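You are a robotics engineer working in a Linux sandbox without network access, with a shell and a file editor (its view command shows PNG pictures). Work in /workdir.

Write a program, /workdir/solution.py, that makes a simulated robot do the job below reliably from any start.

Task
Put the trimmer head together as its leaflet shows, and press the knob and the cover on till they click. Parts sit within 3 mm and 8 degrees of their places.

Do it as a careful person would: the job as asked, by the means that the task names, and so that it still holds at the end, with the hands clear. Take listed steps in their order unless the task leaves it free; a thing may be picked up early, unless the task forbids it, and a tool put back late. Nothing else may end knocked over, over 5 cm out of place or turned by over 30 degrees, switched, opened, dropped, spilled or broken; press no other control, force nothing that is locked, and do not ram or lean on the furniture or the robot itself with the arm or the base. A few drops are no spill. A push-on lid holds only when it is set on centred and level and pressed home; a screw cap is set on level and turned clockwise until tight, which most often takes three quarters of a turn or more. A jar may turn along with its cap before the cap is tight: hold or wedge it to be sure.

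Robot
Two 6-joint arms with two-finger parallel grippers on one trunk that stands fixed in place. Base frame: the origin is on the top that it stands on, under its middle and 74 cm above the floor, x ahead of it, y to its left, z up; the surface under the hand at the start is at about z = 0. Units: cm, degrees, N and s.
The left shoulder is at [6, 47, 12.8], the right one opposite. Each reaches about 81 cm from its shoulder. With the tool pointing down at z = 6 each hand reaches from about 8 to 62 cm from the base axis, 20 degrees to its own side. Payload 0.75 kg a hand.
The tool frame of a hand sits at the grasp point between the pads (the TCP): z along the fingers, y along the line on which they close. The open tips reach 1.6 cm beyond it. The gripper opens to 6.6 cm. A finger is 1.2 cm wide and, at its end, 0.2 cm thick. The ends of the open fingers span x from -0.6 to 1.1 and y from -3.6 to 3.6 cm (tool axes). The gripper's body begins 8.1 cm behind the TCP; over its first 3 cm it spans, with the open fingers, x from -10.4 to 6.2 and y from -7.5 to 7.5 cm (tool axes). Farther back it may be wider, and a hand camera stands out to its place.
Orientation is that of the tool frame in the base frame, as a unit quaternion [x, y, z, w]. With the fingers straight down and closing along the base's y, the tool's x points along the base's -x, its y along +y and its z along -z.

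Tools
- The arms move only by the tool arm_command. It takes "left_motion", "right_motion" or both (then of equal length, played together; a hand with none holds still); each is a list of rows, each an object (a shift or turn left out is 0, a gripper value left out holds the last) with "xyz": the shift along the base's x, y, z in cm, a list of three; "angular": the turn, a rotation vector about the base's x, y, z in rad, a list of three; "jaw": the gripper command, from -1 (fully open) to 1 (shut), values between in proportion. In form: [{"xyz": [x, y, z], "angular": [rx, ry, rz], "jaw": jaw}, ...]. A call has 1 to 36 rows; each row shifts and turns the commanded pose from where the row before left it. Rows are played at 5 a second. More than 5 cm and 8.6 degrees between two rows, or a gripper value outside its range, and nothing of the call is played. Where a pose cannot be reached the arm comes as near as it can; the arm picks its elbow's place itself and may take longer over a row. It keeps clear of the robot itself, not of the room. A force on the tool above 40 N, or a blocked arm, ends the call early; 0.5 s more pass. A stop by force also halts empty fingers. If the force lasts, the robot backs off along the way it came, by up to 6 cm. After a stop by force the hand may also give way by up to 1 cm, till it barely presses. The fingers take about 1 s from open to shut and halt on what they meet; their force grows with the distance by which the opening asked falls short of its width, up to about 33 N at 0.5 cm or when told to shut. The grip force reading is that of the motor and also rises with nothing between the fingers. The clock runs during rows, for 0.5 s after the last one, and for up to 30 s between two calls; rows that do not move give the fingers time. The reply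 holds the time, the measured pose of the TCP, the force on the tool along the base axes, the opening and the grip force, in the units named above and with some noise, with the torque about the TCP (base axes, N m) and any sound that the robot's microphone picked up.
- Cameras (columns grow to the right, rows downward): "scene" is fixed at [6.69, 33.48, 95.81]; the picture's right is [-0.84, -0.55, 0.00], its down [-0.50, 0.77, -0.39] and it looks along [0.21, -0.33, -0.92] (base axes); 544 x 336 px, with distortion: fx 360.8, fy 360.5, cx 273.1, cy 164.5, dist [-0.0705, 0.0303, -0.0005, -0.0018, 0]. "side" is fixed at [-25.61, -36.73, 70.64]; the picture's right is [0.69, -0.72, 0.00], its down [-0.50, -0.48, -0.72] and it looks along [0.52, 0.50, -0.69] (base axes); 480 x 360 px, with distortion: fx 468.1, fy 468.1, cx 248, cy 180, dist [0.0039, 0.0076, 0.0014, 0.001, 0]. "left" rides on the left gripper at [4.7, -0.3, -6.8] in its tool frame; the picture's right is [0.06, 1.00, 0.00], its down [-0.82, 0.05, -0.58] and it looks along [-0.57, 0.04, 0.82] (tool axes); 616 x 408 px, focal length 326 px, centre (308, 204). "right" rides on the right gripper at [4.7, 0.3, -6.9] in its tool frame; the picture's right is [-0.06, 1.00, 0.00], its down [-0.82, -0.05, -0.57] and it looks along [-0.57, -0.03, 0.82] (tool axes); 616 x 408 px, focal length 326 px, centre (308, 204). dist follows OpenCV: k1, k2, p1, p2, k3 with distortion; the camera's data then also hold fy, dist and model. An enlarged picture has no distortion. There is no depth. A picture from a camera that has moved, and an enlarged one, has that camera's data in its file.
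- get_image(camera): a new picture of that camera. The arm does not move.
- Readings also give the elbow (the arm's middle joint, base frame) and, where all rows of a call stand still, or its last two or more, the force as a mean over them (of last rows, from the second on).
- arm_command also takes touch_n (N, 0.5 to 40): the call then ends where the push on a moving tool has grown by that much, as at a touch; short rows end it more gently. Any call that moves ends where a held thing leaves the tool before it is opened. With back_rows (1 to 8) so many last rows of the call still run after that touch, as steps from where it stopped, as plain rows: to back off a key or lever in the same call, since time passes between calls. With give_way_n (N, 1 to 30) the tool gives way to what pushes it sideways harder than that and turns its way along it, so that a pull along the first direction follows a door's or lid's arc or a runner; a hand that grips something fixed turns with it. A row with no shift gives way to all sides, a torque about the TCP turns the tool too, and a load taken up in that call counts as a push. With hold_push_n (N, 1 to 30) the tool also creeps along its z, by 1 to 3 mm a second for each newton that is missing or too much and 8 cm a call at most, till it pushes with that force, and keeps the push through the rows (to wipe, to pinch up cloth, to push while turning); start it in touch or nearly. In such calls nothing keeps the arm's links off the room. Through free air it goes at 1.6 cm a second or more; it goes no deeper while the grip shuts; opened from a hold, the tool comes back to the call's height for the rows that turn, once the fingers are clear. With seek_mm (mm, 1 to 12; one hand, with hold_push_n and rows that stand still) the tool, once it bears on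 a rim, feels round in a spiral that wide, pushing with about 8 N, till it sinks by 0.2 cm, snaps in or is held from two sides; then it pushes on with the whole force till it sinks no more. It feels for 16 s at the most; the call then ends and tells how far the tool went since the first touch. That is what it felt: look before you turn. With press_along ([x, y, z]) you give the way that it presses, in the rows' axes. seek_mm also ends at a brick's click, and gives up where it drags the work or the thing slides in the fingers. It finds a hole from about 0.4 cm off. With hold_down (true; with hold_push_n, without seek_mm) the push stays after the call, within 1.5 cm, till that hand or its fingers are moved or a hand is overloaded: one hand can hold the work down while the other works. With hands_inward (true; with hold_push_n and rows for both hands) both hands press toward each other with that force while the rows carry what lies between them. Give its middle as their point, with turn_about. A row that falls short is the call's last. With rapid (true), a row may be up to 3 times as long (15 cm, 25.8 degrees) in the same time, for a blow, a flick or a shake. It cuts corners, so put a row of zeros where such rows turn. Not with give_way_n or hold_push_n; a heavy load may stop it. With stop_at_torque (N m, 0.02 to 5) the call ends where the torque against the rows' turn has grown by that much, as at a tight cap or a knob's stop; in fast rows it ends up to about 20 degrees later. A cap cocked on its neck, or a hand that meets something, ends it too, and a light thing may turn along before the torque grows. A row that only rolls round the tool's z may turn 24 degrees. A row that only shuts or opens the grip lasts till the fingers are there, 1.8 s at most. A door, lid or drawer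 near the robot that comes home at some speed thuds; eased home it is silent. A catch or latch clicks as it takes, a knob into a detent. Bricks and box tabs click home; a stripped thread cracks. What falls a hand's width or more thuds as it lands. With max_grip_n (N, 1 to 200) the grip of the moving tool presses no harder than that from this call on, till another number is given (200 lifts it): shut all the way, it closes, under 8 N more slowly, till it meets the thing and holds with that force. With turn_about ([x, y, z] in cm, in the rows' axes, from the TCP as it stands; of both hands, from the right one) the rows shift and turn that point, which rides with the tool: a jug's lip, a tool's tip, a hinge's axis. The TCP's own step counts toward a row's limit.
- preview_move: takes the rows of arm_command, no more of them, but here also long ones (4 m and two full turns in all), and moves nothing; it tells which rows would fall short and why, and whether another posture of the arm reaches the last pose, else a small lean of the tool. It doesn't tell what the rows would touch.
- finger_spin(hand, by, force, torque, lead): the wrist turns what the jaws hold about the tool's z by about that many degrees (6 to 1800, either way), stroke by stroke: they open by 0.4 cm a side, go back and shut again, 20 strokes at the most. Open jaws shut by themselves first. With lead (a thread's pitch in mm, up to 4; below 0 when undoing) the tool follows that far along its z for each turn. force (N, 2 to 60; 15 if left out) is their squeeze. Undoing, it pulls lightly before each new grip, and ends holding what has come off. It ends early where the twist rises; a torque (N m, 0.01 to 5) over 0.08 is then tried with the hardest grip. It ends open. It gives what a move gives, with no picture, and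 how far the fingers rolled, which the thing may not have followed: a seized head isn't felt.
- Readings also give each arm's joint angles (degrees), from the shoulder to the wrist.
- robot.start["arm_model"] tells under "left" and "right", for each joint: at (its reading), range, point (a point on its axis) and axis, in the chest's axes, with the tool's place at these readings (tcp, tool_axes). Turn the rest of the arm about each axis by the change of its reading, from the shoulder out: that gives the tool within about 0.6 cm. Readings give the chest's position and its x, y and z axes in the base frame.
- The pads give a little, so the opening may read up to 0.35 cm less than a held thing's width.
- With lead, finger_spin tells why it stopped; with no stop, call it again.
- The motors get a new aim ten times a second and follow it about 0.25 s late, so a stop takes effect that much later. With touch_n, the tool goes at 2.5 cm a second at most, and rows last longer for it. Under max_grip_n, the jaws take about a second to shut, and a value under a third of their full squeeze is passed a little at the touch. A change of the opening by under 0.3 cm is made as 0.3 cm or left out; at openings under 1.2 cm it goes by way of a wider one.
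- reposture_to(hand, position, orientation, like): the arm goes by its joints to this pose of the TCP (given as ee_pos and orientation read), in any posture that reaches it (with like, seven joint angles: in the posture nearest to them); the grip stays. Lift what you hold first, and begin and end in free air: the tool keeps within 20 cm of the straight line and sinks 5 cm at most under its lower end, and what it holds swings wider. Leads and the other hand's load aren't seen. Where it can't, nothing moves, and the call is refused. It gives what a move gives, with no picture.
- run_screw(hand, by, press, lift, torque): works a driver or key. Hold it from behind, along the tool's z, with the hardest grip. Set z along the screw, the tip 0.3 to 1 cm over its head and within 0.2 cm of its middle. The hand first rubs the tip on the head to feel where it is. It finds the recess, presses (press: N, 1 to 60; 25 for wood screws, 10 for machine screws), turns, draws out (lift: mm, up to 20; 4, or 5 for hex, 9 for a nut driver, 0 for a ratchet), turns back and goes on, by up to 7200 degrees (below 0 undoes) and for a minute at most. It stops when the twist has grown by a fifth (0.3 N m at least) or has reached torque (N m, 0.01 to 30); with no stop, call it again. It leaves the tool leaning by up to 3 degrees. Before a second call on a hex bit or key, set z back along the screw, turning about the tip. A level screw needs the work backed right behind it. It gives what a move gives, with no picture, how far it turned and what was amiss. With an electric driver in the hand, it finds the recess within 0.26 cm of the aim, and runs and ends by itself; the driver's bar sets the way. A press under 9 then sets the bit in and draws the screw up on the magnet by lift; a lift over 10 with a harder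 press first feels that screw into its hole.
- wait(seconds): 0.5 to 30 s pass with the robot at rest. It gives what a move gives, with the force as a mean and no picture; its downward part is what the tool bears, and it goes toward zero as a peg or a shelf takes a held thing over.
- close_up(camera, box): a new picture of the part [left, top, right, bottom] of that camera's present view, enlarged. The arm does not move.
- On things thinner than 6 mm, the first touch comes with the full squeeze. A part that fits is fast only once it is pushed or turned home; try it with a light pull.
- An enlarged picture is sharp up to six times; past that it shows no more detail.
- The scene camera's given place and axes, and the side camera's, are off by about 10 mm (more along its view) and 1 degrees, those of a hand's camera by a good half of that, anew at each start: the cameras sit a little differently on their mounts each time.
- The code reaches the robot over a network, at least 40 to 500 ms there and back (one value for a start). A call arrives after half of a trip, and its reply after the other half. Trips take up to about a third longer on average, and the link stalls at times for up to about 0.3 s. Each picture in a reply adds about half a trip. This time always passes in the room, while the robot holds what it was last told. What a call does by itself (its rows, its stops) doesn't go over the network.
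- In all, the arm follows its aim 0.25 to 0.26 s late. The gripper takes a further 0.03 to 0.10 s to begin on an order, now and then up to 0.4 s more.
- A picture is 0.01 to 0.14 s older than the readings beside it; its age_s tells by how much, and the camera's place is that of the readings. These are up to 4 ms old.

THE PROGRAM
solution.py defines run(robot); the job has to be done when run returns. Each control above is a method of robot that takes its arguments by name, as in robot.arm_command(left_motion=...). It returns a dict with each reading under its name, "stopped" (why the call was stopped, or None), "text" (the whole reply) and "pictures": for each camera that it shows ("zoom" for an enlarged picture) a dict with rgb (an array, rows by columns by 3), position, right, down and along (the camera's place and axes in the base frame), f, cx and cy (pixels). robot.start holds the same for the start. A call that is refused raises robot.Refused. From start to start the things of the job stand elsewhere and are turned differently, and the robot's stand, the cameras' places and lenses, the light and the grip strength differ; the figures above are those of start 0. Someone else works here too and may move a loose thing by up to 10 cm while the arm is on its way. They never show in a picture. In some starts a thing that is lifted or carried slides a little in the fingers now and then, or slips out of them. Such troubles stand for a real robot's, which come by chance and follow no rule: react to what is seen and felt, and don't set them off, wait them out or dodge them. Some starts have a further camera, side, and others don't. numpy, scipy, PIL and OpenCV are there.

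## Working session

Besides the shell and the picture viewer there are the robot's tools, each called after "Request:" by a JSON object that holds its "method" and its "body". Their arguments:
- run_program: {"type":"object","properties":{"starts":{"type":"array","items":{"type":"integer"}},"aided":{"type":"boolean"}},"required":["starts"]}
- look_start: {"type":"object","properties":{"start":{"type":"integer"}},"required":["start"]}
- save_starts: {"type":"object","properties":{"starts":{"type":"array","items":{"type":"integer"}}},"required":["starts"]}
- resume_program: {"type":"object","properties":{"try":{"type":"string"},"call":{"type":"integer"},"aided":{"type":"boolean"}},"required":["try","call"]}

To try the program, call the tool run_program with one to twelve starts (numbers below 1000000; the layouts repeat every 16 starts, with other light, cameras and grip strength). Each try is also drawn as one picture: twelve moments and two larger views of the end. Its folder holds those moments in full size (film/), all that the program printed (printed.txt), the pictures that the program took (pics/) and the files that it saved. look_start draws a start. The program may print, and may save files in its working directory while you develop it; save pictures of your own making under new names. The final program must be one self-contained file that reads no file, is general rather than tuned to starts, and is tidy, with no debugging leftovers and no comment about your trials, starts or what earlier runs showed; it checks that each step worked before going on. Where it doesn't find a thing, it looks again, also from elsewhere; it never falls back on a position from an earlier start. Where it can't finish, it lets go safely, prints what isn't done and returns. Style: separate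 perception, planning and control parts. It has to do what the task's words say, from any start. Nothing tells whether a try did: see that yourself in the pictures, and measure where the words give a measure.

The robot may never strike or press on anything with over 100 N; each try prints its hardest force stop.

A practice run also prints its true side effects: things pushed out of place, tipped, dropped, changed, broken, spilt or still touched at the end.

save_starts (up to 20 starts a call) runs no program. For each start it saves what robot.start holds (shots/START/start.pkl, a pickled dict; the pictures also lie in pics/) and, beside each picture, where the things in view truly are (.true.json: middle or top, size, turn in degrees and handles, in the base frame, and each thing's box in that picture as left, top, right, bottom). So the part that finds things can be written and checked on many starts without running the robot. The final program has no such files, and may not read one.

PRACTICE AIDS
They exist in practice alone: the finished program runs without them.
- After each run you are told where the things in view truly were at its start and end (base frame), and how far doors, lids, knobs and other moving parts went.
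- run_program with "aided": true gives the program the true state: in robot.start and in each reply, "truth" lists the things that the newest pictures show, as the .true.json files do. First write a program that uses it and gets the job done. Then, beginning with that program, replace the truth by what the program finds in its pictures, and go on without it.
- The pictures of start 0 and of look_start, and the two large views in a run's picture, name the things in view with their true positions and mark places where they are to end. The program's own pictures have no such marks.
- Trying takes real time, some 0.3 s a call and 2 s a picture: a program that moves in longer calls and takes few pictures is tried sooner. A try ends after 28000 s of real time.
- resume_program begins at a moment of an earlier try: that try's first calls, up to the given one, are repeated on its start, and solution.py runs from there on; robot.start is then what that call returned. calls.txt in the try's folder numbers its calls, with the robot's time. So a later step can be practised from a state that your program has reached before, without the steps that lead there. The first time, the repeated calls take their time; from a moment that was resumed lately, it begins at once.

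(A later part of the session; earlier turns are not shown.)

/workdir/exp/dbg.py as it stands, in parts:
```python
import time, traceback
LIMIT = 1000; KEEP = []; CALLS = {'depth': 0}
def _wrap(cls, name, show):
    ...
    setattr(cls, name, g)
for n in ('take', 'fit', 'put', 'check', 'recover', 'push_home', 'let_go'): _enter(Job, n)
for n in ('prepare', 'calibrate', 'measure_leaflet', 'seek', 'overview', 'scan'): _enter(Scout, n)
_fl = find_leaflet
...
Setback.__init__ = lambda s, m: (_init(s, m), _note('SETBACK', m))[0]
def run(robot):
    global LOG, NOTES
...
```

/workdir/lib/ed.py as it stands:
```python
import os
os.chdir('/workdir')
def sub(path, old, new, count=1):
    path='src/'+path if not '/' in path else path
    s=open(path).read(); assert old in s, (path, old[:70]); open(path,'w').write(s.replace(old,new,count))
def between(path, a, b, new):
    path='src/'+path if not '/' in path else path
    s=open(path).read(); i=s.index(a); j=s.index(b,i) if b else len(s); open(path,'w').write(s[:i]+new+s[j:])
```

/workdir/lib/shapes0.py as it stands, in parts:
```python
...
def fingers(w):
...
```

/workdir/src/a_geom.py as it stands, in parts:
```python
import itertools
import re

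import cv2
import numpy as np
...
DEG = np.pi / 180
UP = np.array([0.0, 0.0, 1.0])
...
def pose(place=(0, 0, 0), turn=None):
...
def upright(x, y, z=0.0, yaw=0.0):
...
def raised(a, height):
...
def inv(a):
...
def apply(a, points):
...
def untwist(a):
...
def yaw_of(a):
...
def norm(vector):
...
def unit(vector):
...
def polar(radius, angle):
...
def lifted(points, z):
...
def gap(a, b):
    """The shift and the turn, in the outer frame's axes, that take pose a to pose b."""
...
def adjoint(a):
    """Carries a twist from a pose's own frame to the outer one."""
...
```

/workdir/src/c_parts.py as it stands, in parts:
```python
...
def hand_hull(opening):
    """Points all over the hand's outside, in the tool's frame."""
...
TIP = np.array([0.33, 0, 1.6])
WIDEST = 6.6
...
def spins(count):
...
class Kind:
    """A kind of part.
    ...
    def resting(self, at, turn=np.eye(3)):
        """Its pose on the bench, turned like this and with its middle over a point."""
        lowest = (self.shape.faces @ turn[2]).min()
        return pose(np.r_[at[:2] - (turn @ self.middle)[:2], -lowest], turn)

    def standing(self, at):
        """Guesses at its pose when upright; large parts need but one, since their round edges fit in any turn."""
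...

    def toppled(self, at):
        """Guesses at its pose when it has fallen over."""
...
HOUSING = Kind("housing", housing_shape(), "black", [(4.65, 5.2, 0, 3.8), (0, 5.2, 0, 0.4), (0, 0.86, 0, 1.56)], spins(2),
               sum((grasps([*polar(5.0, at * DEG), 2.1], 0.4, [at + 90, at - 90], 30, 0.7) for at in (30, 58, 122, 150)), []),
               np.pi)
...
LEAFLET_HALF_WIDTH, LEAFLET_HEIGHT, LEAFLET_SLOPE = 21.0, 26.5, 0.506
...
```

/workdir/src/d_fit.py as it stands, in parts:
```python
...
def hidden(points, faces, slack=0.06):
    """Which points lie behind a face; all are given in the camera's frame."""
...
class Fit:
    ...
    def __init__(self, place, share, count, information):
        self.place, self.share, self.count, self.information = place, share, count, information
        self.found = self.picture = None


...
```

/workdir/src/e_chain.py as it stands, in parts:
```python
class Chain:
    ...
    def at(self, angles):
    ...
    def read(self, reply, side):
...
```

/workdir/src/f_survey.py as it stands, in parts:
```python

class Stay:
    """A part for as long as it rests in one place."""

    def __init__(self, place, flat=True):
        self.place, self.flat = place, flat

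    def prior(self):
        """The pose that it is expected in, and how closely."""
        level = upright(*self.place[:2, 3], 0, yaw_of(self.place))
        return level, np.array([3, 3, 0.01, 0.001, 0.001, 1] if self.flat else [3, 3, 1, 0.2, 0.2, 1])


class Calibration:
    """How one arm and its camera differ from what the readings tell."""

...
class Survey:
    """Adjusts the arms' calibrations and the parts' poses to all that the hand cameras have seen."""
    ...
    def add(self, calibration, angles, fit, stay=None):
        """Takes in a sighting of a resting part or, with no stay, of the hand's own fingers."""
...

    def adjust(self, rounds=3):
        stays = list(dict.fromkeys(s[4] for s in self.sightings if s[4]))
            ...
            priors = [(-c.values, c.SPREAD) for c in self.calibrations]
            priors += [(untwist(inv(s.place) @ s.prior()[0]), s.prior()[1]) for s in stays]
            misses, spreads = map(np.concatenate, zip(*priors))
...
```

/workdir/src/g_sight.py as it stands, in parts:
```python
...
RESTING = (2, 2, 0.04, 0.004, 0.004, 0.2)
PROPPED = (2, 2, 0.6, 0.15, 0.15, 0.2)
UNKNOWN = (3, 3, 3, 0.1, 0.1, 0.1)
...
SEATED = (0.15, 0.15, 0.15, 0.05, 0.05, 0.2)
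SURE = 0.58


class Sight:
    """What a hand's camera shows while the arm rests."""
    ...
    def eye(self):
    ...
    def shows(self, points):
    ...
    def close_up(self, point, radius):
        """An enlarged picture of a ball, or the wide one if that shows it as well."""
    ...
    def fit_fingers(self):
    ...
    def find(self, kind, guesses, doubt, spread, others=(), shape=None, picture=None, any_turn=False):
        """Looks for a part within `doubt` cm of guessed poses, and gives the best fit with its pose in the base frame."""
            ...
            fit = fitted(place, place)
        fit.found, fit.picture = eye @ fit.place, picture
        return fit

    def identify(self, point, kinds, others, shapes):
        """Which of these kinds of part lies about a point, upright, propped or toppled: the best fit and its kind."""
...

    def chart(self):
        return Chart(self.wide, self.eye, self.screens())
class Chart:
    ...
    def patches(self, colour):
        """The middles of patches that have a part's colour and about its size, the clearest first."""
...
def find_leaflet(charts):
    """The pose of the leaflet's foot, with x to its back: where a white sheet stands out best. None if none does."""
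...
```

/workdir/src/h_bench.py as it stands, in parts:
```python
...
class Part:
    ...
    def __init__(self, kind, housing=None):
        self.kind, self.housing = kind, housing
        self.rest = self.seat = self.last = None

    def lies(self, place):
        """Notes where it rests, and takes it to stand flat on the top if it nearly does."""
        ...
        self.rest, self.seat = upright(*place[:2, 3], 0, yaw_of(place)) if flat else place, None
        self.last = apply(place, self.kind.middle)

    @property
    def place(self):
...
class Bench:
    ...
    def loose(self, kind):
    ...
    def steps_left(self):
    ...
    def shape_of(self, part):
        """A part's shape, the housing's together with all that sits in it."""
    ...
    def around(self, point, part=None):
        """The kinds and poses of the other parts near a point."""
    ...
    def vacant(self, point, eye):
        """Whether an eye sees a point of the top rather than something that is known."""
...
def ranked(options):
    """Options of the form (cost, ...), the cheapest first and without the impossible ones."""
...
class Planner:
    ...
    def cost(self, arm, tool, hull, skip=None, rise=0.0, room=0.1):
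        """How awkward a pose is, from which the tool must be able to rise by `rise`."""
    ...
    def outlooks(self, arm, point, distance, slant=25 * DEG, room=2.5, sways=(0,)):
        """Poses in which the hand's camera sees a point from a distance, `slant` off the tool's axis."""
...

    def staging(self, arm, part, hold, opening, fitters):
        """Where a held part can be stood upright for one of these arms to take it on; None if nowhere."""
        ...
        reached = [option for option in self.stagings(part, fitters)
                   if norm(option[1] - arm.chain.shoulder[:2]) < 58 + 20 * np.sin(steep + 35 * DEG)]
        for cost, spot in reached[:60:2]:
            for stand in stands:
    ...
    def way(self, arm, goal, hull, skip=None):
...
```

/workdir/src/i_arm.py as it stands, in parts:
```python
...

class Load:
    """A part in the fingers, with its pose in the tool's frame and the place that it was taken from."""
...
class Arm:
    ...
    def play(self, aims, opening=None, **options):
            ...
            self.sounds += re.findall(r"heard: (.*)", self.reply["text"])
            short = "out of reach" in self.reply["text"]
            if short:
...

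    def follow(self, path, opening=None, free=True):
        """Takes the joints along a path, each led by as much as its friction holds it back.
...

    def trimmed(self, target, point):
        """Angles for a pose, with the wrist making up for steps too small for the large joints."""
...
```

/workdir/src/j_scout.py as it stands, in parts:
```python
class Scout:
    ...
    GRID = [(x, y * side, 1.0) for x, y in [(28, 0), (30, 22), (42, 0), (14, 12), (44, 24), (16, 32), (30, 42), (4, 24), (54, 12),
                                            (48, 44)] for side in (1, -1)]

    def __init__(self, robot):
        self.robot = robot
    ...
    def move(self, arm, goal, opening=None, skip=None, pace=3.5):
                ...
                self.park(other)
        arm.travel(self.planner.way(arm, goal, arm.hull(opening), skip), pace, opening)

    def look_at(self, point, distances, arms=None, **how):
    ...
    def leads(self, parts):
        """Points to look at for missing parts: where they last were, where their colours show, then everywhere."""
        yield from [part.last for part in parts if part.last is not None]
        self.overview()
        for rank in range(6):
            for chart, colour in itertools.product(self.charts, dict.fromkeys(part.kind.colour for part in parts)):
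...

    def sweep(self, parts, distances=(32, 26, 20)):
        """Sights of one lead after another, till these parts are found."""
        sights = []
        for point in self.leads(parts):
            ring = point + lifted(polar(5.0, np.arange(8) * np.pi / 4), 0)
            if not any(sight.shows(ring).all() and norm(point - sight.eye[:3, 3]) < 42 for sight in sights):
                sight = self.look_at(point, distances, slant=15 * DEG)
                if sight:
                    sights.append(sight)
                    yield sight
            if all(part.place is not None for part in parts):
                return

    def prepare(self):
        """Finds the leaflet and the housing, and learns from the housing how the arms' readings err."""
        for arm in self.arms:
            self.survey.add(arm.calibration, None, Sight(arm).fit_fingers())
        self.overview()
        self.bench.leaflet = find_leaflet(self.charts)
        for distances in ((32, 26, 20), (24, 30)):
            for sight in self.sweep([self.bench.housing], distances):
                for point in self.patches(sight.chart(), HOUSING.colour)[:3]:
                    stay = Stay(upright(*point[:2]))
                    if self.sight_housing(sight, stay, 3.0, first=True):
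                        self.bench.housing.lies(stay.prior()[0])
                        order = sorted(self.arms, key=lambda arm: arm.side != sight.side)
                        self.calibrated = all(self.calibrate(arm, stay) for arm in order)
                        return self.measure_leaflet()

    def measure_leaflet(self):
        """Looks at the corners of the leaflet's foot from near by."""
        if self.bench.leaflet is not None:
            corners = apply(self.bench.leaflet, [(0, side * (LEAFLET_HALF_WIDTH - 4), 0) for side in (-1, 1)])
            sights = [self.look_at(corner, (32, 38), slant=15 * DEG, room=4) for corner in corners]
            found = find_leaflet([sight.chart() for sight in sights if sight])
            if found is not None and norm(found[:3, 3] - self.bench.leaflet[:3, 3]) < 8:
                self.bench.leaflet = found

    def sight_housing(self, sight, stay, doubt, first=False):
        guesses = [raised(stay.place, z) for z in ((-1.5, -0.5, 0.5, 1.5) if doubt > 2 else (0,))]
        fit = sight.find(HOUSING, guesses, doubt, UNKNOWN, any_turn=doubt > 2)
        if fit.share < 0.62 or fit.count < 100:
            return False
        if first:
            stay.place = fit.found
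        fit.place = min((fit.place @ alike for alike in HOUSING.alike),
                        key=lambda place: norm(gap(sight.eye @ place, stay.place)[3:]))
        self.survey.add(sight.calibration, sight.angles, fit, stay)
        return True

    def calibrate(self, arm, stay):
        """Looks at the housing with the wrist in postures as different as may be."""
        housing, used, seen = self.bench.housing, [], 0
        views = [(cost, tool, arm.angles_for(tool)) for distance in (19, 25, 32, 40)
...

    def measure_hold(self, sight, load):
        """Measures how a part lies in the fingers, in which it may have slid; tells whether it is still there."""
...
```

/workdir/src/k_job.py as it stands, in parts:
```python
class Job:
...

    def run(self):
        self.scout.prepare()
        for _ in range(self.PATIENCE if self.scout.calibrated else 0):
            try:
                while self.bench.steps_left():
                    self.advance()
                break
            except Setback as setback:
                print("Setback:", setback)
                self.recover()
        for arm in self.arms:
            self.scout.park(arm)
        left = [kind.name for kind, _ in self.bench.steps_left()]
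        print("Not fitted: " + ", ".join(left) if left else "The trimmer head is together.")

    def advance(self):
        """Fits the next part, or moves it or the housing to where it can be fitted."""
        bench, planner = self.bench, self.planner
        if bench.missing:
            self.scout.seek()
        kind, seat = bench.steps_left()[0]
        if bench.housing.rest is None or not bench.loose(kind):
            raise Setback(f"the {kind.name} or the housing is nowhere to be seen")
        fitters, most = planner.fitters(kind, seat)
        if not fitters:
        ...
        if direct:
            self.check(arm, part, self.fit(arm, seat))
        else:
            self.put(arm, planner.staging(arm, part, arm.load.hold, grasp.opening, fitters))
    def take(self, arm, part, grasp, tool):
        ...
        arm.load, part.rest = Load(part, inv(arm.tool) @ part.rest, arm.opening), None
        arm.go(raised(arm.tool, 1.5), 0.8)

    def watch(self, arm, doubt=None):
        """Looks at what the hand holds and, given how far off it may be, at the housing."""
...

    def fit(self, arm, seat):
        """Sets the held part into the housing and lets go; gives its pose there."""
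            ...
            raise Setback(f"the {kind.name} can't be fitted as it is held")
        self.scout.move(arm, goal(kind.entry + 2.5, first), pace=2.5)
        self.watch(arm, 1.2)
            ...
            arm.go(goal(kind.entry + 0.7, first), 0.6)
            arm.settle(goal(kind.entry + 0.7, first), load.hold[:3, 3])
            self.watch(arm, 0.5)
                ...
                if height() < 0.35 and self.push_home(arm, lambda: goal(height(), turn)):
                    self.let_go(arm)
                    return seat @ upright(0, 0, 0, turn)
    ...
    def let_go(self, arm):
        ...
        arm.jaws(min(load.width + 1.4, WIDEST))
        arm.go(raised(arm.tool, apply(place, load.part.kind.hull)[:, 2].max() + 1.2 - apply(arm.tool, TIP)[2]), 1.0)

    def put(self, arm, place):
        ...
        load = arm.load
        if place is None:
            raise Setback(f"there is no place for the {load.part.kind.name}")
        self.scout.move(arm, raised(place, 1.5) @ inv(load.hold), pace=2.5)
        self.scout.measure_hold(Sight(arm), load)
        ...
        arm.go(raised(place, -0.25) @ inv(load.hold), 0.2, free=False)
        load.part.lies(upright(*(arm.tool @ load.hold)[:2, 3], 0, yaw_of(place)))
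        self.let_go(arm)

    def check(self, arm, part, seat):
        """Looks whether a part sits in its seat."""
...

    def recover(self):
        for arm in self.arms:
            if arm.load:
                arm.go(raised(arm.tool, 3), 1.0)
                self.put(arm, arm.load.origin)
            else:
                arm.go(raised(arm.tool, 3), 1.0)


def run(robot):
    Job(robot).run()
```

```bash
cd /workdir && cat > lib/moves.py <<'EOF'
import sys,pickle,glob,numpy as np
np.set_printoptions(precision=1,suppress=True,linewidth=200)
for d in sorted(glob.glob('/workdir/runs/'+sys.argv[1]+'*')):
    try: L=pickle.load(open(d+'/log.pkl','rb'))
    except Exception as e: print(d,e); continue
    print('==',d.split('/')[-1]); last={}; st=L[0]['r']
    for i,e in enumerate(L):
        r=e['r']
        if 'left_ee_pos' in r: st=r
        T=r.get('truth')
        if not T: continue
        if len(sys.argv)>2 and i<2: print(T)
        for t in T:
            nm=t['name']; p=np.array(t.get('middle',t.get('top')))
            olds=last.setdefault(nm,[])
            if olds and min(np.linalg.norm(p-o) for o in olds)>0.8:
                near=min(np.linalg.norm(p-np.array(st[s+'_ee_pos'])) for s in('left','right'))
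                if near>3.5: print(' ',i,'t',st['clock'],nm,olds[-1],'->',p,'L',np.array(st['left_ee_pos']),'R',np.array(st['right_ee_pos']))
            if not olds or min(np.linalg.norm(p-o) for o in olds)>0.3: olds.append(p)
EOF
python3 lib/moves.py 025_start7 x | cut -c1-900; python3 lib/moves.py 025_start0;python3 lib/moves.py 025_start4; python3 lib/moves.py 025_start8; python3 lib/moves.py 022
```

```text
== 025_start7
[{'name': 'trimmer head housing', 'centre': [36.6, 23.9, 1.9], 'size': [10.1, 10.4, 3.8], 'yaw': -48.0, 'tilt': 0, 'foot_top_z': [0.0, 3.8]}, {'name': 'line eyelet', 'centre': [16.7, 9.5, 0.9], 'size': [1.0, 2.0, 1.8], 'yaw': 106.0, 'tilt': 0, 'foot_top_z': [0.0, 1.8]}, {'name': 'line eyelet', 'centre': [22.5, 22.8, 0.9], 'size': [1.0, 2.0, 1.8], 'yaw': 59.0, 'tilt': 0, 'foot_top_z': [0.0, 1.8]}, {'name': 'drive hub', 'centre': [44.1, 5.7, 1.1], 'size': [2.6, 2.6, 2.2], 'yaw': -92.0, 'tilt': 0, 'foot_top_z': [0.0, 2.2]}, {'name': 'bump spring', 'centre': [33.9, 11.1, 1.3], 'size': [2.0, 2.0, 2.6], 'yaw': 137.0, 'tilt': 0, 'foot_top_z': [0.0, 2.6]}, {'name': 'wound spool', 'centre': [22.0, 39.9, 2.2], 'size': [8.3, 8.3, 4.3], 'yaw': -73.0, 'tilt': 0, 'foot_top_z': [0.0, 4.3]}, {'name': 'bump knob', 'centre': [32.4, 2.3, 1.4], 'size': [5.2, 5.2, 2.8], 'yaw': 74.0, 'tilt': 0, 'foot_top_z': 
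== 025_start0
== 025_start4
== 025_start8
== 022_start8Traceback (most recent call last):
  File "/workdir/lib/moves.py", line 16, in <module>
    if olds and min(np.linalg.norm(p-o) for o in olds)>0.8:
                ~~~^^^^^^^^^^^^^^^^^^^^^^^^^^^^^^^^^^^
  File "/workdir/lib/moves.py", line 16, in <genexpr>
    if olds and min(np.linalg.norm(p-o) for o in olds)>0.8:
                                   ~^~
TypeError: unsupported operand type(s) for -: 'NoneType' and 'NoneType'
Traceback (most recent call last):
  File "/workdir/lib/moves.py", line 16, in <module>
    if olds and min(np.linalg.norm(p-o) for o in olds)>0.8:
                ~~~^^^^^^^^^^^^^^^^^^^^^^^^^^^^^^^^^^^
  File "/workdir/lib/moves.py", line 16, in <genexpr>
    if olds and min(np.linalg.norm(p-o) for o in olds)>0.8:
                                   ~^~
TypeError: unsupported operand type(s) for -: 'NoneType' and 'NoneType'
Traceback (most recent call last):
  File "/workdir/lib/moves.py", line 16, in <module>
    if olds and min(np.linalg.norm(p-o) for o in olds)>0.8:
                ~~~^^^^^^^^^^^^^^^^^^^^^^^^^^^^^^^^^^^
  File "/workdir/lib/moves.py", line 16, in <genexpr>
    if olds and min(np.linalg.norm(p-o) for o in olds)>0.8:
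                                   ~^~
TypeError: unsupported operand type(s) for -: 'NoneType' and 'NoneType'
Traceback (most recent call last):
  File "/workdir/lib/moves.py", line 16, in <module>
    if olds and min(np.linalg.norm(p-o) for o in olds)>0.8:
                ~~~^^^^^^^^^^^^^^^^^^^^^^^^^^^^^^^^^^^
  File "/workdir/lib/moves.py", line 16, in <genexpr>
    if olds and min(np.linalg.norm(p-o) for o in olds)>0.8:
                                   ~^~
TypeError: unsupported operand type(s) for -: 'NoneType' and 'NoneType'
Traceback (most recent call last):
  File "/workdir/lib/moves.py", line 16, in <module>
    if olds and min(np.linalg.norm(p-o) for o in olds)>0.8:
                ~~~^^^^^^^^^^^^^^^^^^^^^^^^^^^^^^^^^^^
  File "/workdir/lib/moves.py", line 16, in <genexpr>
    if olds and min(np.linalg.norm(p-o) for o in olds)>0.8:
                                   ~^~
TypeError: unsupported operand type(s) for -: 'NoneType' and 'NoneType'
```

```bash
cd /workdir && sed -i "s/t.get('middle',t.get('top'))/t['centre']/" lib/moves.py && python3 lib/moves.py 025 | cut -c1-200; python3 lib/moves.py 022;  python3 lib/moves.py 01 | cut -c1-200 | head -30; sed -n 1,40p runs/025_start7/notes.txt | cut -c1-150
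```

```text
== 025_start0
  0 t 0.0 line eyelet [39.1 20.3  0.9] -> [16.6 15.1  0.9] L [37.3 18.9 21.6] R [ 32.6 -13.6  24.5]
== 025_start4
  0 t 0.0 line eyelet [38.9  3.   0.9] -> [16.6  0.7  0.9] L [32.1 14.7 21.5] R [ 31.8 -15.2  24.8]
== 025_start7
  0 t 0.0 line eyelet [16.7  9.5  0.9] -> [22.5 22.8  0.9] L [31.3 34.  23.7] R [ 39.5 -46.9  20.2]
  14 t 23.0 trimmer line spool [69.4 30.  58.2] -> [69.4 44.  58.2] L [45.  26.9 32.3] R [ 27.9 -46.9  28.3]
  24 t 50.1 trimmer head housing [36.6 23.9  1.9] -> [38.1 29.8  1.9] L [28.6 30.6  6.6] R [ 27.9 -46.9  28.3]
== 025_start8
  0 t 0.0 line eyelet [33.3 29.2  0.9] -> [24.3 12.2  0.9] L [31.9 15.1 21.5] R [ 33.  -12.3  24.4]
  147 t 309.0 trimmer head leaflet [61.6 -4.5 13.3] -> [ 64.1 -13.6  13.3] L [59.4  9.2 10.4] R [ 27.5 -47.   28.2]
  177 t 378.1 trimmer head leaflet [ 64.1 -13.6  13.3] -> [ 65.4 -13.3  13.3] L [28.3 48.  28.5] R [ 55.3 -28.8   1.9]
  207 t 436.9 trimmer head leaflet [ 65.4 -13.3  13.3] -> [73.9 -9.6 14.5] L [28.2 47.8 28.3] R [ 66.9 -23.4  13.9]
  209 t 440.7 trimmer head leaflet [73.9 -9.6 14.5] -> [71.9 -9.6 13.3] L [28.6 47.8 31.1] R [ 66.9 -23.4  16.1]
== 022_start8
  0 t 0.0 line eyelet [33.3 29.2  0.9] -> [24.3 12.2  0.9] L [31.9 15.1 21.5] R [ 33.  -12.3  24.4]
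== 010_start0
  0 t 0.0 line eyelet [39.1 20.3  0.9] -> [16.6 15.1  0.9] L [37.3 18.9 21.6] R [ 32.6 -13.6  24.5]
== 010_start14
  0 t 0.0 line eyelet [17.3 -8.9  0.9] -> [40.7 38.5  0.9] L [28.4 30.8 34.3] R [ 39.5 -47.   20.2]
== 010_start8
  0 t 0.0 line eyelet [33.3 29.2  0.9] -> [24.3 12.2  0.9] L [31.9 15.1 21.5] R [ 33.  -12.3  24.4]
== 011_start7
  0 t 0.0 line eyelet [16.7  9.5  0.9] -> [22.5 22.8  0.9] L [31.3 34.  23.7] R [ 39.5 -46.9  20.2]
== 012_start7
  0 t 0.0 line eyelet [16.7  9.5  0.9] -> [22.5 22.8  0.9] L [31.3 34.  23.7] R [ 39.5 -46.9  20.2]
== 013_start7
  0 t 0.0 line eyelet [16.7  9.5  0.9] -> [22.5 22.8  0.9] L [31.3 34.  23.7] R [ 39.5 -46.9  20.2]
  218 t 464.4 wound spool [22.  39.9  2.2] -> [19.8 33.2  2.2] L [28.6 33.3  9.9] R [ 30.1 -47.1  25.4]
== 014_start8
  0 t 0.0 line eyelet [33.3 29.2  0.9] -> [24.3 12.2  0.9] L [31.9 15.1 21.5] R [ 33.  -12.3  24.4]
  81 t 145.6 drive hub [21.5 -1.9  1.1] -> [16.4  0.   1.1] L [21.4 -2.9  5. ] R [ 29.9 -47.3  25.2]
== 015_start0
  0 t 0.0 line eyelet [39.1 20.3  0.9] -> [16.6 15.1  0.9] L [37.3 18.9 21.6] R [ 32.6 -13.6  24.5]
== 016_start4
  0 t 0.0 line eyelet [38.9  3.   0.9] -> [16.6  0.7  0.9] L [32.1 14.7 21.5] R [ 31.8 -15.2  24.8]
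== 017_start4
  0 t 0.0 line eyelet [38.9  3.   0.9] -> [16.6  0.7  0.9] L [32.1 14.7 21.5] R [ 31.8 -15.2  24.8]
== 018_start8
  0 t 0.0 line eyelet [33.3 29.2  0.9] -> [24.3 12.2  0.9] L [31.9 15.1 21.5] R [ 33.  -12.3  24.4]
== 019_start8
  0 t 0.0 line eyelet [33.3 29.2  0.9] -> [24.3 12.2  0.9] L [31.9 15.1 21.5] R [ 33.  -12.3  24.4]
[1] PREPARE cpu 1
[3] OVERVIEW cpu 1
[4]     l 8r tip [27.56 46.96 26.5 ] w6.61 [1.7, -1.5, 1.5]  
[5]     r 8r tip [ 27.66 -46.89  26.62] w6.61 [3.3, 1.1, 0.8]  
[7] LEAFLET (array([56.64, -7.09]), np.float64(-82.2))
[7] OVERVIEW cpu 2
[10]     l 10r tip [34.05 28.19 23.83] w6.61 [-0.5, 1.0, -1.0]  
[12]   find#0 l housing UNKN 0.81 n556 at [36.89 23.7   0.02] yaw 136.4 d [-0.61  0.2   1.52] [ -0.3   0.9 136.4]
[12] CALIBRATE left  cpu 3
[13]     l 7r tip [35.71 25.8  11.22] w6.61 [0.8, 0.6, 3.0]  
[14]   find#1 l housing UNKN 0.80 n347 at [36.69 24.18  0.02] yaw 136.4 d [-0.22 -0.1   1.52] [ 0.1  0.2 -0.1]
[15]     l 24r tip [45.14 27.18 30.79] w6.61 [1.3, -1.1, 0.8]  
[17]   find#2 l housing UNKN 0.78 n629 at [36.89 23.87 -0.06] yaw 133.5 d [ 0.28 -0.22 -0.06] [ 0.  -0.4 -0.1]
[19]     l 48r tip [35.42 15.86 31.18] w6.61 [9.8, -10.4, 9.0]  
[21]   find#3 l housing UNKN 0.81 n628 at [36.7  24.31  0.06] yaw 132.6 d [0.15 0.15 0.06] [ 0.4 -0.2  0. ]
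[22]     l 21r tip [33.37 28.23  9.98] w6.61 [6.4, -2.6, 0.1]  
[24]   find#4 l housing UNKN 0.81 n658 at [36.81 23.94  0.17] yaw 132.3 d [ 0.15 -0.09  0.17] [ 0.1 -0.2 -0. ]
[26]     l 27r tip [31.68 25.83  9.46] w6.61 [-1.9, 2.9, -1.7]  
[28]   find#5 l housing UNKN 0.19 n584 at [35.63 25.89 -0.35] yaw 131.3 d [-1.04  1.8  -0.35] [ 4.9  2.7 -1.3]
[30]     l 42r tip [33.34 25.21 10.56] w6.61 [-3.3, 0.7, -2.4]  
[32]   find#6 l housing UNKN 0.18 n534 at [37.37 24.7   0.51] yaw 130.7 d [0.71 0.62 0.51] [ 2.6  0.3 -1.8]
[34]     l 56r tip [34.92 26.53 11.02] w6.61 [-0.9, -0.7, -0.6]  
[36]   find#7 l housing UNKN 0.19 n592 at [36.81 24.8  -0.31] yaw 131.9 d [ 0.15  0.72 -0.31] [-3.6  1.4 -0.6]
[38]     l 53r tip [38.66 24.24 11.4 ] w6.61 [-8.3, 4.2, -1.9]  
[40]   find#8 l housing UNKN 0.20 n582 at [37.1  26.08  0.31] yaw 130.4 d [0.43 2.   0.31] [ 1.   0.2 -2.2]
[42]     l 50r tip [37.32 21.45 11.19] w6.61 [-2.7, 2.9, -0.7]  
[44]   find#9 l housing UNKN 0.20 n575 at [36.53 25.09 -0.48] yaw 130.5 d [-0.13  1.01 -0.48] [ 6.5  6.2 -2.1]
[44] CALIBRATE right  cpu 9
[46]     l 26r tip [27.45 46.98 26.53] w6.61 [-1.7, -1.6, -5.8]  
[47]     r 22r tip [36.24  4.55 24.44] w6.61 [-1.3, -3.3, -0.9]  
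[49]   find#10 r housing UNKN 0.85 n377 at [39.74 28.65 -1.99] yaw -49.3 d [ 3.08  4.57 -0.5 ] [ -4.7   4.8 178. ]
[51]     r 42r tip [31.78 17.42 14.31] w6.61 [-1.9, -5.9, -0.2]  
[53]   find#11 r housing UNKN 0.27 n580 at [40.13 26.58 -0.3 ] yaw 135.3 d [ 2.19  0.37 -0.3 ] [ 4.8 -6.  -0.5]
[54]     r 18r tip [26.69 14.02 18.82] w6.61 [2.7, 5.6, 3.3]  
[56]   find#12 r housing UNKN 0.83 n527 at [40.23 26.81  0.73] yaw 132.4 d [2.29 0.59 0.73] [-3.6 -1.7 -3.4]
[57]     r 14r tip [28.3  -0.53 17.14] w6.61 [4.6, 9.0, 1.4]  
[59]   find#13 r housing UNKN 0.85 n509 at [38.94 28.2   0.41] yaw 133.0 d [0.76 0.95 0.41] [-0.2 -1.2 -2.8]
[60]     r 15r tip [30.09  7.75 15.41] w6.61 [-1.0, -2.9, 0.0]  
[62]   find#14 r housing UNKN 0.85 n541 at [39.56 26.57 -0.58] yaw 131.3 d [ 1.69 -0.86 -0.59] [-2.4 -0.8 -2.9]
[63]     r 12r tip [30.82  3.72 23.47] w6.61 [-7.7, -12.7, -5.6]  
```

```bash
cd /workdir && python3 - <<'EOF'
exec(open('lib/ed.py').read())
# ---- Fit: evidence
sub('d_fit.py','''        self.found = self.picture = None
''','''        self.found = self.picture = self.kind = None

    @property
    def evidence(self):
        """By how many edge points the picture speaks for the fit."""
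        return (self.share - 0.5) * self.count
''')
# ---- Sight
sub('g_sight.py','SURE = 0.58\n','''
# The share of a part's edges that must show where it is expected, and where it is newly found; the least number of points
SURE, CERTAIN, ENOUGH = 0.58, 0.67, 70
''')
sub('g_sight.py','fit.found, fit.picture = eye @ fit.place, picture','fit.found, fit.picture, fit.kind = eye @ fit.place, picture, kind')
between('g_sight.py','    def identify(','    def chart(','''    def identify(self, point, kinds, others, shapes, thorough, floor=0.0):
        """The fit of the part that stands about a point, or None; if thorough, it may also be propped or toppled."""
        def fits(guesses, spread, heights=(0,), among=kinds):
            found = [self.find(kind, [raised(guess, floor + z) for z in heights for guess in guesses(kind, point)],
                               1.5, spread, others, shapes.get(kind), picture, True)
                     for kind in among if guesses(kind, point)]
            return [fit for fit in found if fit.count >= ENOUGH and -0.3 < fit.kind.lowest(fit.found) - floor < 1.8]

        def best(options):
            return max(options, key=lambda fit: fit.evidence, default=None)

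        picture = self.close_up(point, max(kind.radius for kind in kinds) + 2.0)
        fit = best(fit for fit in fits(Kind.standing, RESTING) if fit.share > CERTAIN)
        if fit is None or fit.share < 0.72:
            odd = fits(Kind.standing, PROPPED, (0.4, 1.2), [kind for kind in kinds if thorough or kind.radius > 2])
            odd += fits(Kind.toppled, RESTING) if thorough else []
            other = best(fit for fit in odd if fit.share > CERTAIN + 0.02)
            if fit is None or other and other.evidence > 1.3 * fit.evidence:
                return other
        return fit

''')
sub('c_parts.py','''    def standing(self, at):''','''    def lowest(self, place):
        return place[2, 3] + (self.shape.faces @ place[2, :3]).min()

    def highest(self, place):
        return place[2, 3] + (self.shape.faces @ place[2, :3]).max()

    def standing(self, at):''')
sub('c_parts.py','''        lowest = (self.shape.faces @ turn[2]).min()
        return pose(np.r_[at[:2] - (turn @ self.middle)[:2], -lowest], turn)''','''        return pose(np.r_[at[:2] - (turn @ self.middle)[:2], -self.lowest(pose(turn=turn))], turn)''')
# ---- Survey.merge
sub('f_survey.py','''    def adjust(self, rounds=3):''','''    def merge(self, old, new):
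        """Takes two stays to be one, if the part can't have been moved between them; tells whether it did."""
        flip = min(HOUSING.alike, key=lambda alike: norm(gap(old.place @ alike, new.place)[3:]))
        apart = gap(old.place @ flip, new.place)
        if norm(apart[:3]) > 3 or norm(apart[3:]) > 10 * DEG:
            return False
        turn = adjoint(flip)
        self.sightings = [(calibration, angles, seen @ flip, turn.T @ weight @ turn, new) if stay is old else
                          (calibration, angles, seen, weight, stay)
                          for calibration, angles, seen, weight, stay in self.sightings]
        self.adjust(8)
        return True

    def adjust(self, rounds=3):''')
between('f_survey.py','class Stay:','class Calibration','''class Stay:
    """The housing, for as long as it rests in one place."""

    SPREAD = np.array([3, 3, 0.01, 0.001, 0.001, 1])

    def __init__(self, place):
        self.place = place

    @property
    def level(self):
        return upright(*self.place[:2, 3], 0, yaw_of(self.place))


''')
sub('f_survey.py','(untwist(inv(s.place) @ s.prior()[0]), s.prior()[1])','(untwist(inv(s.place) @ s.level), s.SPREAD)')
# ---- Part
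sub('h_bench.py','''        self.rest = self.seat = self.last = None
''','''        self.rest = self.seat = self.last = None
        self.searches = 0
''')
sub('h_bench.py','''        self.last = apply(place, self.kind.middle)
''','''        self.last, self.searches = apply(place, self.kind.middle), 0
''')
# ---- Scout
between('j_scout.py','    def prepare(self):','    def measure_hold(','''    def prepare(self):
        """Finds the leaflet and the housing, and learns from the housing how the arms' readings err."""
        for arm in self.arms:
            self.survey.add(arm.calibration, None, Sight(arm).fit_fingers())
        self.overview()
        self.bench.leaflet = find_leaflet(self.charts)
        first = self.spot_housing()
        arms = sorted(self.arms, key=lambda arm: arm.side != first.side)
        stays = [self.calibrate(arm, 5) for arm in arms]
        for arm in arms:
            if self.survey.merge(*stays[-2:]):
                break
            stays.append(self.calibrate(arm, 2))
        self.bench.housing.lies(stays[-1].level)
        self.measure_leaflet()
        self.calibrated = True

    def spot_housing(self, arms=None):
        """Finds the housing with a camera whose pose is known but roughly, and gives the sight that showed it."""
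        housing = self.bench.housing
        housing.rest = None
        for distances in self.DISTANCES:
            for sight in self.sweep([housing], distances, arms):
                for point in self.patches(sight.chart(), HOUSING.colour)[:3]:
                    fit = self.fit_housing(sight, upright(*point[:2]), 3.0)
                    if fit:
                        housing.lies(Stay(fit.found).level)
                        return sight
        raise Stuck("the housing is nowhere to be seen")

    @staticmethod
    def fit_housing(sight, guess, doubt):
        guesses = [raised(guess, z) for z in ((-1.5, -0.5, 0.5, 1.5) if doubt > 2 else (0,))]
        fit = sight.find(HOUSING, guesses, doubt, UNKNOWN, any_turn=doubt > 2)
        return fit if fit.share > 0.62 and fit.count > 100 else None

    def calibrate(self, arm, count):
        """Looks at the housing with the wrist in postures as different as may be, and gives its latest stay."""
        housing, used, stay, views = self.bench.housing, [], None, []
        for _ in range(count + 7):
            views = views or [(cost, tool, arm.angles_for(tool)) for distance in (19, 25, 32, 40) for cost, tool
                              in self.planner.outlooks(arm, housing.last, distance, 18 * DEG, 4, (-15, 0, 15))]
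            if not views:
                break
            _, tool, angles = max(views, key=lambda view: -view[0] / 12 + min(
                [norm((view[2] - other) * (1, 1, 1, 2, 2, 0.7)) for other in used], default=0))
            used.append(angles)
            self.move(arm, tool, WIDEST)
            sight = Sight(arm)
            fit = self.fit_housing(sight, stay.place, 1.5) if stay else self.fit_housing(sight, housing.rest, 4.5)
            if fit is None:
                self.spot_housing([arm])
                stay, views, count = None, [], count + bool(stay)
                continue
            stay = stay or Stay(fit.found)
            fit.place = min((fit.place @ alike for alike in HOUSING.alike),
                            key=lambda place: norm(gap(sight.eye @ place, stay.place)[3:]))
            self.survey.add(arm.calibration, sight.angles, fit, stay)
            housing.lies(stay.level)
            count -= 1
            if count == 0:
                return stay
        raise Setback(f"the {arm.side} hand's camera doesn't get to see the housing")

    def measure_leaflet(self):
        """Looks at the corners of the leaflet's foot from near by."""
        rough = self.bench.leaflet
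        points = np.array([(44, 15, 0), (44, -15, 0)]) if rough is None else apply(
            rough, [(0, side * (LEAFLET_HALF_WIDTH - 4), 0) for side in (-1, 1)])
        sights = [self.look_at(point, (32, 38), slant=15 * DEG, room=4) for point in points]
        found = find_leaflet([sight.chart() for sight in sights if sight])
        if rough is None or found is not None and norm(found[:3, 3] - rough[:3, 3]) < 8:
            self.bench.leaflet = found

    def scan(self, sight):
        """Notes the missing parts that a sight shows on the bench."""
        bench, chart = self.bench, sight.chart()
        for colour in dict.fromkeys(part.kind.colour for part in bench.missing):
            kinds = list(dict.fromkeys(part.kind for part in bench.parts if part.kind.colour == colour))
            ring = lifted(polar(kinds[0].radius, np.arange(12) * np.pi / 6), 0)
            for point in self.patches(chart, colour)[:6]:
                wanted = [part for part in bench.missing if part.kind in kinds]
                if not wanted or norm(point - sight.eye[:3, 3]) > 48 or sight.shows(point + ring).mean() < 0.8:
                    continue
                fit = sight.identify(point, kinds, bench.around(point), {HOUSING: bench.shape_of(bench.housing)},
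                                     any(part.searches > 1 for part in wanted))
                for part in wanted:
                    if fit and fit.kind is part.kind and bench.vacant(apply(fit.found, part.kind.middle), sight.eye):
                        part.lies(fit.found)

    def seek(self):
        """Looks for the missing parts that it hasn't yet given up on; tells whether there were any."""
        parts = [part for part in self.bench.missing if part.searches < len(self.DISTANCES)]
        if parts:
            distances = self.DISTANCES[min(part.searches for part in parts)]
            for part in parts:
                part.searches += 1
            for sight in self.sweep(parts, distances):
                self.scan(sight)
        return bool(parts)

    def measure(self, sight, part, doubt, load=None, any_turn=False):
        """Measures a resting part anew; tells whether it is still there, or gives None if it is hidden."""
        others = self.bench.around(part.last, part) + ([(load.part.kind, sight.tool @ load.hold)] if load else [])
        spread = RESTING if part.rest[2, 3] == 0 else PROPPED
        fit = sight.find(part.kind, [part.rest], doubt, spread, others, self.bench.shape_of(part), any_turn=any_turn)
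        if fit.count < ENOUGH * (2 if part.kind is HOUSING else 1):
            return None
        if fit.share > SURE:
            part.lies(fit.found)
        return fit.share > SURE

''')
sub('j_scout.py','''    def sweep(self, parts, distances=(32, 26, 20)):''','''    def sweep(self, parts, distances, arms=None):''')
sub('j_scout.py','sight = self.look_at(point, distances, slant=15 * DEG)\n                if sight:','sight = self.look_at(point, distances, arms, slant=15 * DEG)\n                if sight:')
sub('j_scout.py','''(48, 44)] for side in (1, -1)]
''','''(48, 44)] for side in (1, -1)]
    DISTANCES = [(32, 26, 20, 40), (27, 33, 21, 40), (22, 28, 36)]
''')
sub('i_arm.py','''class Load:''','''class Stuck(Exception):
    """The job can't go on."""


class Load:''')
EOF
grep -n "flat\|prior()" src/*.py | head -20
```

```text
src/c_parts.py:8:        for radius, flat, corner, foot in [(5.2, 5.05, 1.24, 0), (4.8, 4.65, 1.19, floor)]:
src/c_parts.py:10:            arc = polar(radius, np.linspace(np.arctan2(corner, flat), notch, 14))
src/c_parts.py:11:            walls.append(np.vstack([(flat, 0.74), arc]) * mirror)
src/c_parts.py:12:            slots.append(np.array([(flat, 0), (flat, 0.74)]) * mirror)
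src/d_fit.py:20:        flat = points[..., :2] / np.maximum(points[..., 2:], 0.1)
src/d_fit.py:22:            r2 = np.minimum((flat ** 2).sum(-1, keepdims=True), 1.5)
src/d_fit.py:23:            flat = flat * (1 + self.dist[0] * r2 + self.dist[1] * r2 ** 2)
src/d_fit.py:24:        return flat * self.focal + self.centre
src/d_fit.py:27:        flat = (np.asarray(pixels, float) - self.centre) / self.focal
src/d_fit.py:29:            bent = flat
src/d_fit.py:31:                r2 = (flat ** 2).sum(-1, keepdims=True)
src/d_fit.py:32:                flat = bent / (1 + self.dist[0] * r2 + self.dist[1] * r2 ** 2)
src/d_fit.py:33:        return np.concatenate([flat, np.ones_like(flat[..., :1])], -1)
src/d_fit.py:109:        keep = np.flatnonzero(picture.inside(picture.project(seen), 3))
src/g_sight.py:171:        flat = [(y, z) for y in across for z in (-out, top + out)] + [(y, z) for y in (-half - out, half + out) for z in up]
src/g_sight.py:172:        return np.array([(LEAFLET_SLOPE * z if z > 0 else z, y, max(z, 0)) for y, z in flat])
src/h_bench.py:16:        """Notes where it rests, and takes it to stand flat on the top if it nearly does."""
src/h_bench.py:17:        flat = tilt_of(place) < 1.2 * DEG and abs(place[2, 3]) < 0.2
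src/h_bench.py:18:        self.rest, self.seat = upright(*place[:2, 3], 0, yaw_of(place)) if flat else place, None
```

```bash
cd /workdir && python3 - <<'EOF'
exec(open('lib/ed.py').read())
between('j_scout.py','    def seek(self):','    def measure(self','''    def rummage(self, part):
        """Looks for a missing part in and on the housing."""
        bench, housing, kind = self.bench, self.bench.housing, part.kind
        sight = self.look_at(housing.last, (21, 25, 30), slant=15 * DEG)
        if sight is None or not self.measure(sight, housing, 1.2):
            housing.rest = None
            return
        others, fits = bench.around(housing.last, part), []
        for seat in (seat for other, seat in bench.steps_left() if other is kind):
            guesses = [housing.rest @ raised(seat, z) @ spin for z in (0, kind.entry / 2, kind.entry)
                       for spin in kind.standing((0, 0))]
            fits.append(sight.find(kind, guesses, 1.2, PROPPED, others, any_turn=True))
        for point in apply(housing.rest, lifted(polar(2.9, np.arange(8) * np.pi / 4), 1.4)) if kind.radius < 2 else ():
            fits.append(sight.identify(point, [kind], others, {}, True, floor=0.4))
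        fits = [fit for fit in fits if fit and fit.share > CERTAIN and fit.count >= ENOUGH
                and all(norm(fit.found[:3, 3] - place[:3, 3]) > 0.7 or other.radius > 3 for other, place in others)]
        if fits:
            part.lies(max(fits, key=lambda fit: fit.evidence).found)

    def seek(self):
        """Looks for the missing parts that it hasn't yet given up on; tells whether there were any."""
        bench = self.bench
        parts = [part for part in bench.missing if part.searches < len(self.DISTANCES)]
        distances = self.DISTANCES[min((part.searches for part in parts), default=0)]
        for part in parts:
            part.searches += 1
            if part.searches > 1 and bench.housing.rest is not None:
                self.rummage(part)
        for sight in self.sweep(parts, distances):
            self.scan(sight)
        return bool(parts)

    def sits(self, arm, part):
        """Tells whether a part shows in its seat."""
        housing = self.bench.housing
        for distances in ((21, 25, 30), (17, 28, 34)):
            sight = self.look_at(housing.last, distances, [arm], slant=15 * DEG)
            if sight and self.measure(sight, housing, 1.2, any_turn=True):
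                fit = sight.find(part.kind, [part.place], 0.1, SEATED, self.bench.around(housing.last, part))
                off, ray = gap(part.place, fit.found), unit(housing.last - sight.eye[:3, 3])
                if fit.share > SURE and norm(np.cross(off[:3], ray)) < 0.25 and norm(off[:3]) < 0.7 and norm(off[3:5]) < 7 * DEG:
                    return True
        return False

''')
sub('j_scout.py','''        for point in self.leads(parts):
            ring =''','''        for point in self.leads(parts):
            if all(part.place is not None for part in parts):
                return
            ring =''')
sub('j_scout.py','''                    yield sight
            if all(part.place is not None for part in parts):
                return
''','''                    yield sight
''')
sub('j_scout.py','''        yield from [part.last for part in parts if part.last is not None]
        self.overview()
''','''        yield from [part.last * (1, 1, 0) + UP for part in parts if part.last is not None]
        if all(part.place is not None for part in parts):
            return
        self.overview()
''')
sub('j_scout.py','''        arm.travel(self.planner.way(arm, goal, arm.hull(opening), skip), pace, opening)
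''','''        corners = self.planner.way(arm, goal, arm.hull(opening), skip)
        try:
            arm.travel(corners, pace, opening)
        except Blocked:
            arm.refused.append(corners[-1])
            raise
''')
sub('i_arm.py','''class Stuck(Exception):''','''class Blocked(Setback):
    """An arm met something, or couldn't go where it was sent."""


class Stuck(Exception):''')
between('i_arm.py','            short = "out of reach"','    def follow(','''            if self.load and self.opening < self.load.width - 0.4:
                self.lose()
            if self.reply["stopped"] or "out of reach" in self.reply["text"]:
                self.aim = self.angles + self.sag(self.angles)
                raise Blocked(f"the {self.side} arm stopped: {self.reply['stopped'] or 'out of reach'}")

    def lose(self):
        """Notes that the load has left the fingers."""
        load, self.load = self.load, None
        load.part.last, load.part.searches = apply(self.tool, TIP), 1
        self.aim = self.angles + self.sag(self.angles)
        raise Setback(f"the {load.part.kind.name} slipped out of the fingers")

''')
between('k_job.py','    def run(self):','    def advance(','''    def run(self):
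        troubled = False
        for _ in range(self.PATIENCE):
            try:
                if troubled:
                    self.recover()
                if not self.scout.calibrated:
                    self.scout.prepare()
                while self.bench.steps_left():
                    self.advance()
                break
            except (Setback, self.robot.Refused) as setback:
                print("Taking a step up again:", setback)
                troubled = True
            except Stuck as reason:
                print("Giving up:", reason)
                break
        self.withdraw()
        left = [kind.name for kind, _ in self.bench.steps_left()]
        print("Not fitted: " + ", ".join(left) if left else "The trimmer head is together.")

''')
between('k_job.py','        if bench.missing:\n','        fitters, most','''        if self.scout.seek():
            return
        kind, seat = bench.steps_left()[0]
        if bench.housing.rest is None or not bench.loose(kind):
            raise Stuck(f"the {kind.name if bench.housing.rest is not None else 'housing'} is nowhere to be seen")
''')
sub('k_job.py','''            self.check(arm, part, self.fit(arm, seat))
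''','''            part.seat = self.fit(arm, seat)
            if not self.scout.sits(arm, part):
                part.seat, part.searches = None, 1
                raise Setback(f"the {kind.name} is not in its seat")
''')
sub('k_job.py','''        arm.go(raised(arm.tool, 1.5), 0.8)

''','''        self.lift(arm)

    def lift(self, arm, least=1.5):
        """Takes the hand straight up, till it and its load are clear of the housing."""
        points, housing = apply(arm.tool, arm.hull()), self.bench.housing
        over = np.linalg.norm(points[:, :2] - housing.last[:2], axis=1) < HOUSING.radius + 0.5
        top = max([HOUSING.height] + [part.seat[2, 3] + part.kind.height for part in self.bench.seated])
        arm.rise(max(least, top + 1 - points[over, 2].min(initial=np.inf)))

''')
between('k_job.py','    def watch(','    def fit(','''    def watch(self, arm, doubt):
        """Looks at what the hand holds and, given how far off it may be, at the housing."""
        sight, housing = Sight(arm), self.bench.housing
        if not self.scout.measure_hold(sight, arm.load):
            raise Setback(f"the {arm.load.part.kind.name} is not seen in the fingers")
        if self.scout.measure(sight, housing, doubt, arm.load) is False:
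            housing.rest = None
            raise Setback("the housing is not where it was")

    def peer(self, arm, above):
        """Looks at the housing from above it, or from beside that pose if the load is so wide as to hide it."""
        if arm.load.part.kind.radius > 3:
            asides = [above @ pose(polar(8.5, angle * DEG).tolist() + [0]) for angle in (90, -90, 60, -60)]
            options = ranked((self.planner.cost(arm, aside, arm.hull(), room=1) + norm(gap(arm.tool, aside)[:3]) / 4, aside)
                             for aside in asides)
            if options:
                self.scout.move(arm, options[0][1], pace=2.5)
                return self.watch(arm, 1.2)
        self.scout.move(arm, above, pace=2.5)
        self.watch(arm, 1.2)

''')
between('k_job.py','        self.scout.move(arm, goal(kind.entry + 2.5, first), pace=2.5)','            arm.settle(goal(kind.entry + 0.7','''        for attempt, shift in enumerate(self.PECKS):
            if attempt == 0 or kind.radius > 3 and attempt % 2 == 0:
                self.peer(arm, goal(kind.entry + 2.5, first))
                self.scout.move(arm, goal(kind.entry + 2.5, first), pace=2.5)
            arm.go(goal(kind.entry + 0.7, first), 0.6)
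''')
between('k_job.py','    def check(','def run(robot)','''    def recover(self):
        """Gets the hands clear and empty."""
        for arm in self.arms:
            arm.jaws(0 if arm.load else min(arm.opening + 1.4, WIDEST), self.GRIP)
            if arm.load:
                self.lift(arm)
                self.put(arm, self.planner.refuge(arm))
            elif self.bench.housing.last is not None and apply(arm.tool, TIP)[2] < 9:
                self.lift(arm, 3)

    def withdraw(self):
        """Lets go of what is still held, and takes the hands away."""
        for action in [self.recover] * any(arm.load for arm in self.arms) + [partial(self.scout.park, arm) for arm in self.arms]:
            try:
                action()
            except (Setback, self.robot.Refused) as setback:
                print("Could not withdraw:", setback)


''')
sub('a_geom.py','import re\n','import re\nfrom functools import partial\n')
sub('i_arm.py','''    def trimmed(''','''    def rise(self, height, pace=0.8):
        """Goes straight up, or as nearly so as the arm's length allows."""
        inward = unit((self.chain.shoulder - self.tool[:3, 3]) * (1, 1, 0))
        targets = [pose(height * (UP + inward * back)) @ self.tool for back in np.arange(0, 1.5, 0.1)]
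        self.go(next((target for target in targets if self.angles_for(target) is not None), targets[0]), pace)

    def trimmed(''')
sub('k_job.py','''        arm.go(raised(arm.tool, apply(place, load.part.kind.hull)[:, 2].max() + 1.2 - apply(arm.tool, TIP)[2]), 1.0)''',
'''        arm.rise(load.part.kind.highest(place) + 1.2 - apply(arm.tool, TIP)[2])''')
sub('h_bench.py','''    @staticmethod
    def tipped(''','''    def refuge(self, arm):
        """Where to put a load down again: where it was taken from, if that is still fit for it."""
        load, housing = arm.load, self.bench.housing
        hull, home = hand_hull(load.width + 1.4), upright(*load.origin[:2, 3])
        keep_off = load.part.kind.radius + HOUSING.radius + (10.5 if housing.rest is None else 1)
        if norm(home[:2, 3] - housing.last[:2]) > keep_off:
            places = [home @ spin @ inv(home) @ load.origin for spin in spins(12)]
            for _, place in ranked((self.cost(arm, place @ inv(load.hold), hull, rise=2), place) for place in places):
                return place
        return self.staging(arm, load.part, load.hold, load.width + 1.4, [arm], keep_off)

    @staticmethod
    def tipped(''')
sub('h_bench.py','def staging(self, arm, part, hold, opening, fitters):','def staging(self, arm, part, hold, opening, fitters, keep_off=0.0):')
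sub('h_bench.py','''< 58 + 20 * np.sin(steep + 35 * DEG)]''','''< 58 + 20 * np.sin(steep + 35 * DEG)
                   and norm(option[1] - self.bench.housing.last[:2]) >= keep_off]''')
sub('k_job.py','''        if place is None:
            raise Setback(f"there is no place for the {load.part.kind.name}")
''','''        if place is None:
            place = load.part.kind.resting(load.origin[:3, 3], (arm.tool @ load.hold)[:3, :3])
''')
sub('k_job.py','''        load.part.lies(upright(*(arm.tool @ load.hold)[:2, 3], 0, yaw_of(place)))
        self.let_go(arm)''','''        self.let_go(arm)''')
sub('exp/dbg.py',"('take', 'fit', 'put', 'check', 'recover', 'push_home', 'let_go')","('take', 'fit', 'put', 'recover', 'push_home', 'let_go', 'peer')")
sub('exp/dbg.py',"('prepare', 'calibrate', 'measure_leaflet', 'seek', 'overview', 'scan')","('prepare', 'calibrate', 'measure_leaflet', 'spot_housing', 'overview', 'scan', 'sits', 'rummage')")
sub('exp/dbg.py',"LIMIT = 1000","LIMIT = 800")
EOF
./mk.sh exp/dbg.py; sed -n '/def fit/,/def push_home/p' src/k_job.py
```

```text
    def fit(self, arm, seat):
        """Sets the held part into the housing and lets go; gives its pose there."""
        def goal(rise, turn=0.0, shift=(0, 0)):
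            return self.bench.housing.rest @ pose((*shift, rise)) @ seat @ upright(0, 0, 0, turn) @ inv(load.hold)

        def height():
            return (arm.tool @ load.hold)[2, 3] - seat[2, 3]

        def sink(shift):
            turns, free = list(kind.turns), True
            while turns:
                before = height()
                if free:
                    arm.go(goal(max(before - 0.45, -0.2), turns[0], shift), 0.15, free=False)
                else:
                    arm.press(goal(before, turns[0], shift), load.hold[:3, 3], 3.5)
                if height() < 0.25:
                    return turns[0]
                free = before - height() > 0.15
                turns = turns if free else turns[1:]
            return None

        load, kind, first = arm.load, arm.load.part.kind, arm.load.part.kind.turns[0]
        seat = self.planner.seating(arm, kind, load.hold, load.width, seat)[1]
        if seat is None:
            raise Setback(f"the {kind.name} can't be fitted as it is held")
        for attempt, shift in enumerate(self.PECKS):
            if attempt == 0 or kind.radius > 3 and attempt % 2 == 0:
                self.peer(arm, goal(kind.entry + 2.5, first))
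                self.scout.move(arm, goal(kind.entry + 2.5, first), pace=2.5)
            arm.go(goal(kind.entry + 0.7, first), 0.6)
            arm.settle(goal(kind.entry + 0.7, first), load.hold[:3, 3])
            self.watch(arm, 0.5)
            arm.go(goal(kind.entry + 0.25, first, shift), 0.3)
            arm.settle(goal(kind.entry + 0.25, first, shift), load.hold[:3, 3], 0.04, 0.15, 10)
            turn = sink(shift)
            if turn is not None:
                self.watch(arm, 0.5)
                if height() < 0.35 and self.push_home(arm, lambda: goal(height(), turn)):
                    self.let_go(arm)
                    return seat @ upright(0, 0, 0, turn)
            arm.go(raised(arm.tool, kind.entry + 0.5 - height()), 0.4, free=False)
        raise Setback(f"the {kind.name} does not go in")

    def push_home(self, arm, here):
```

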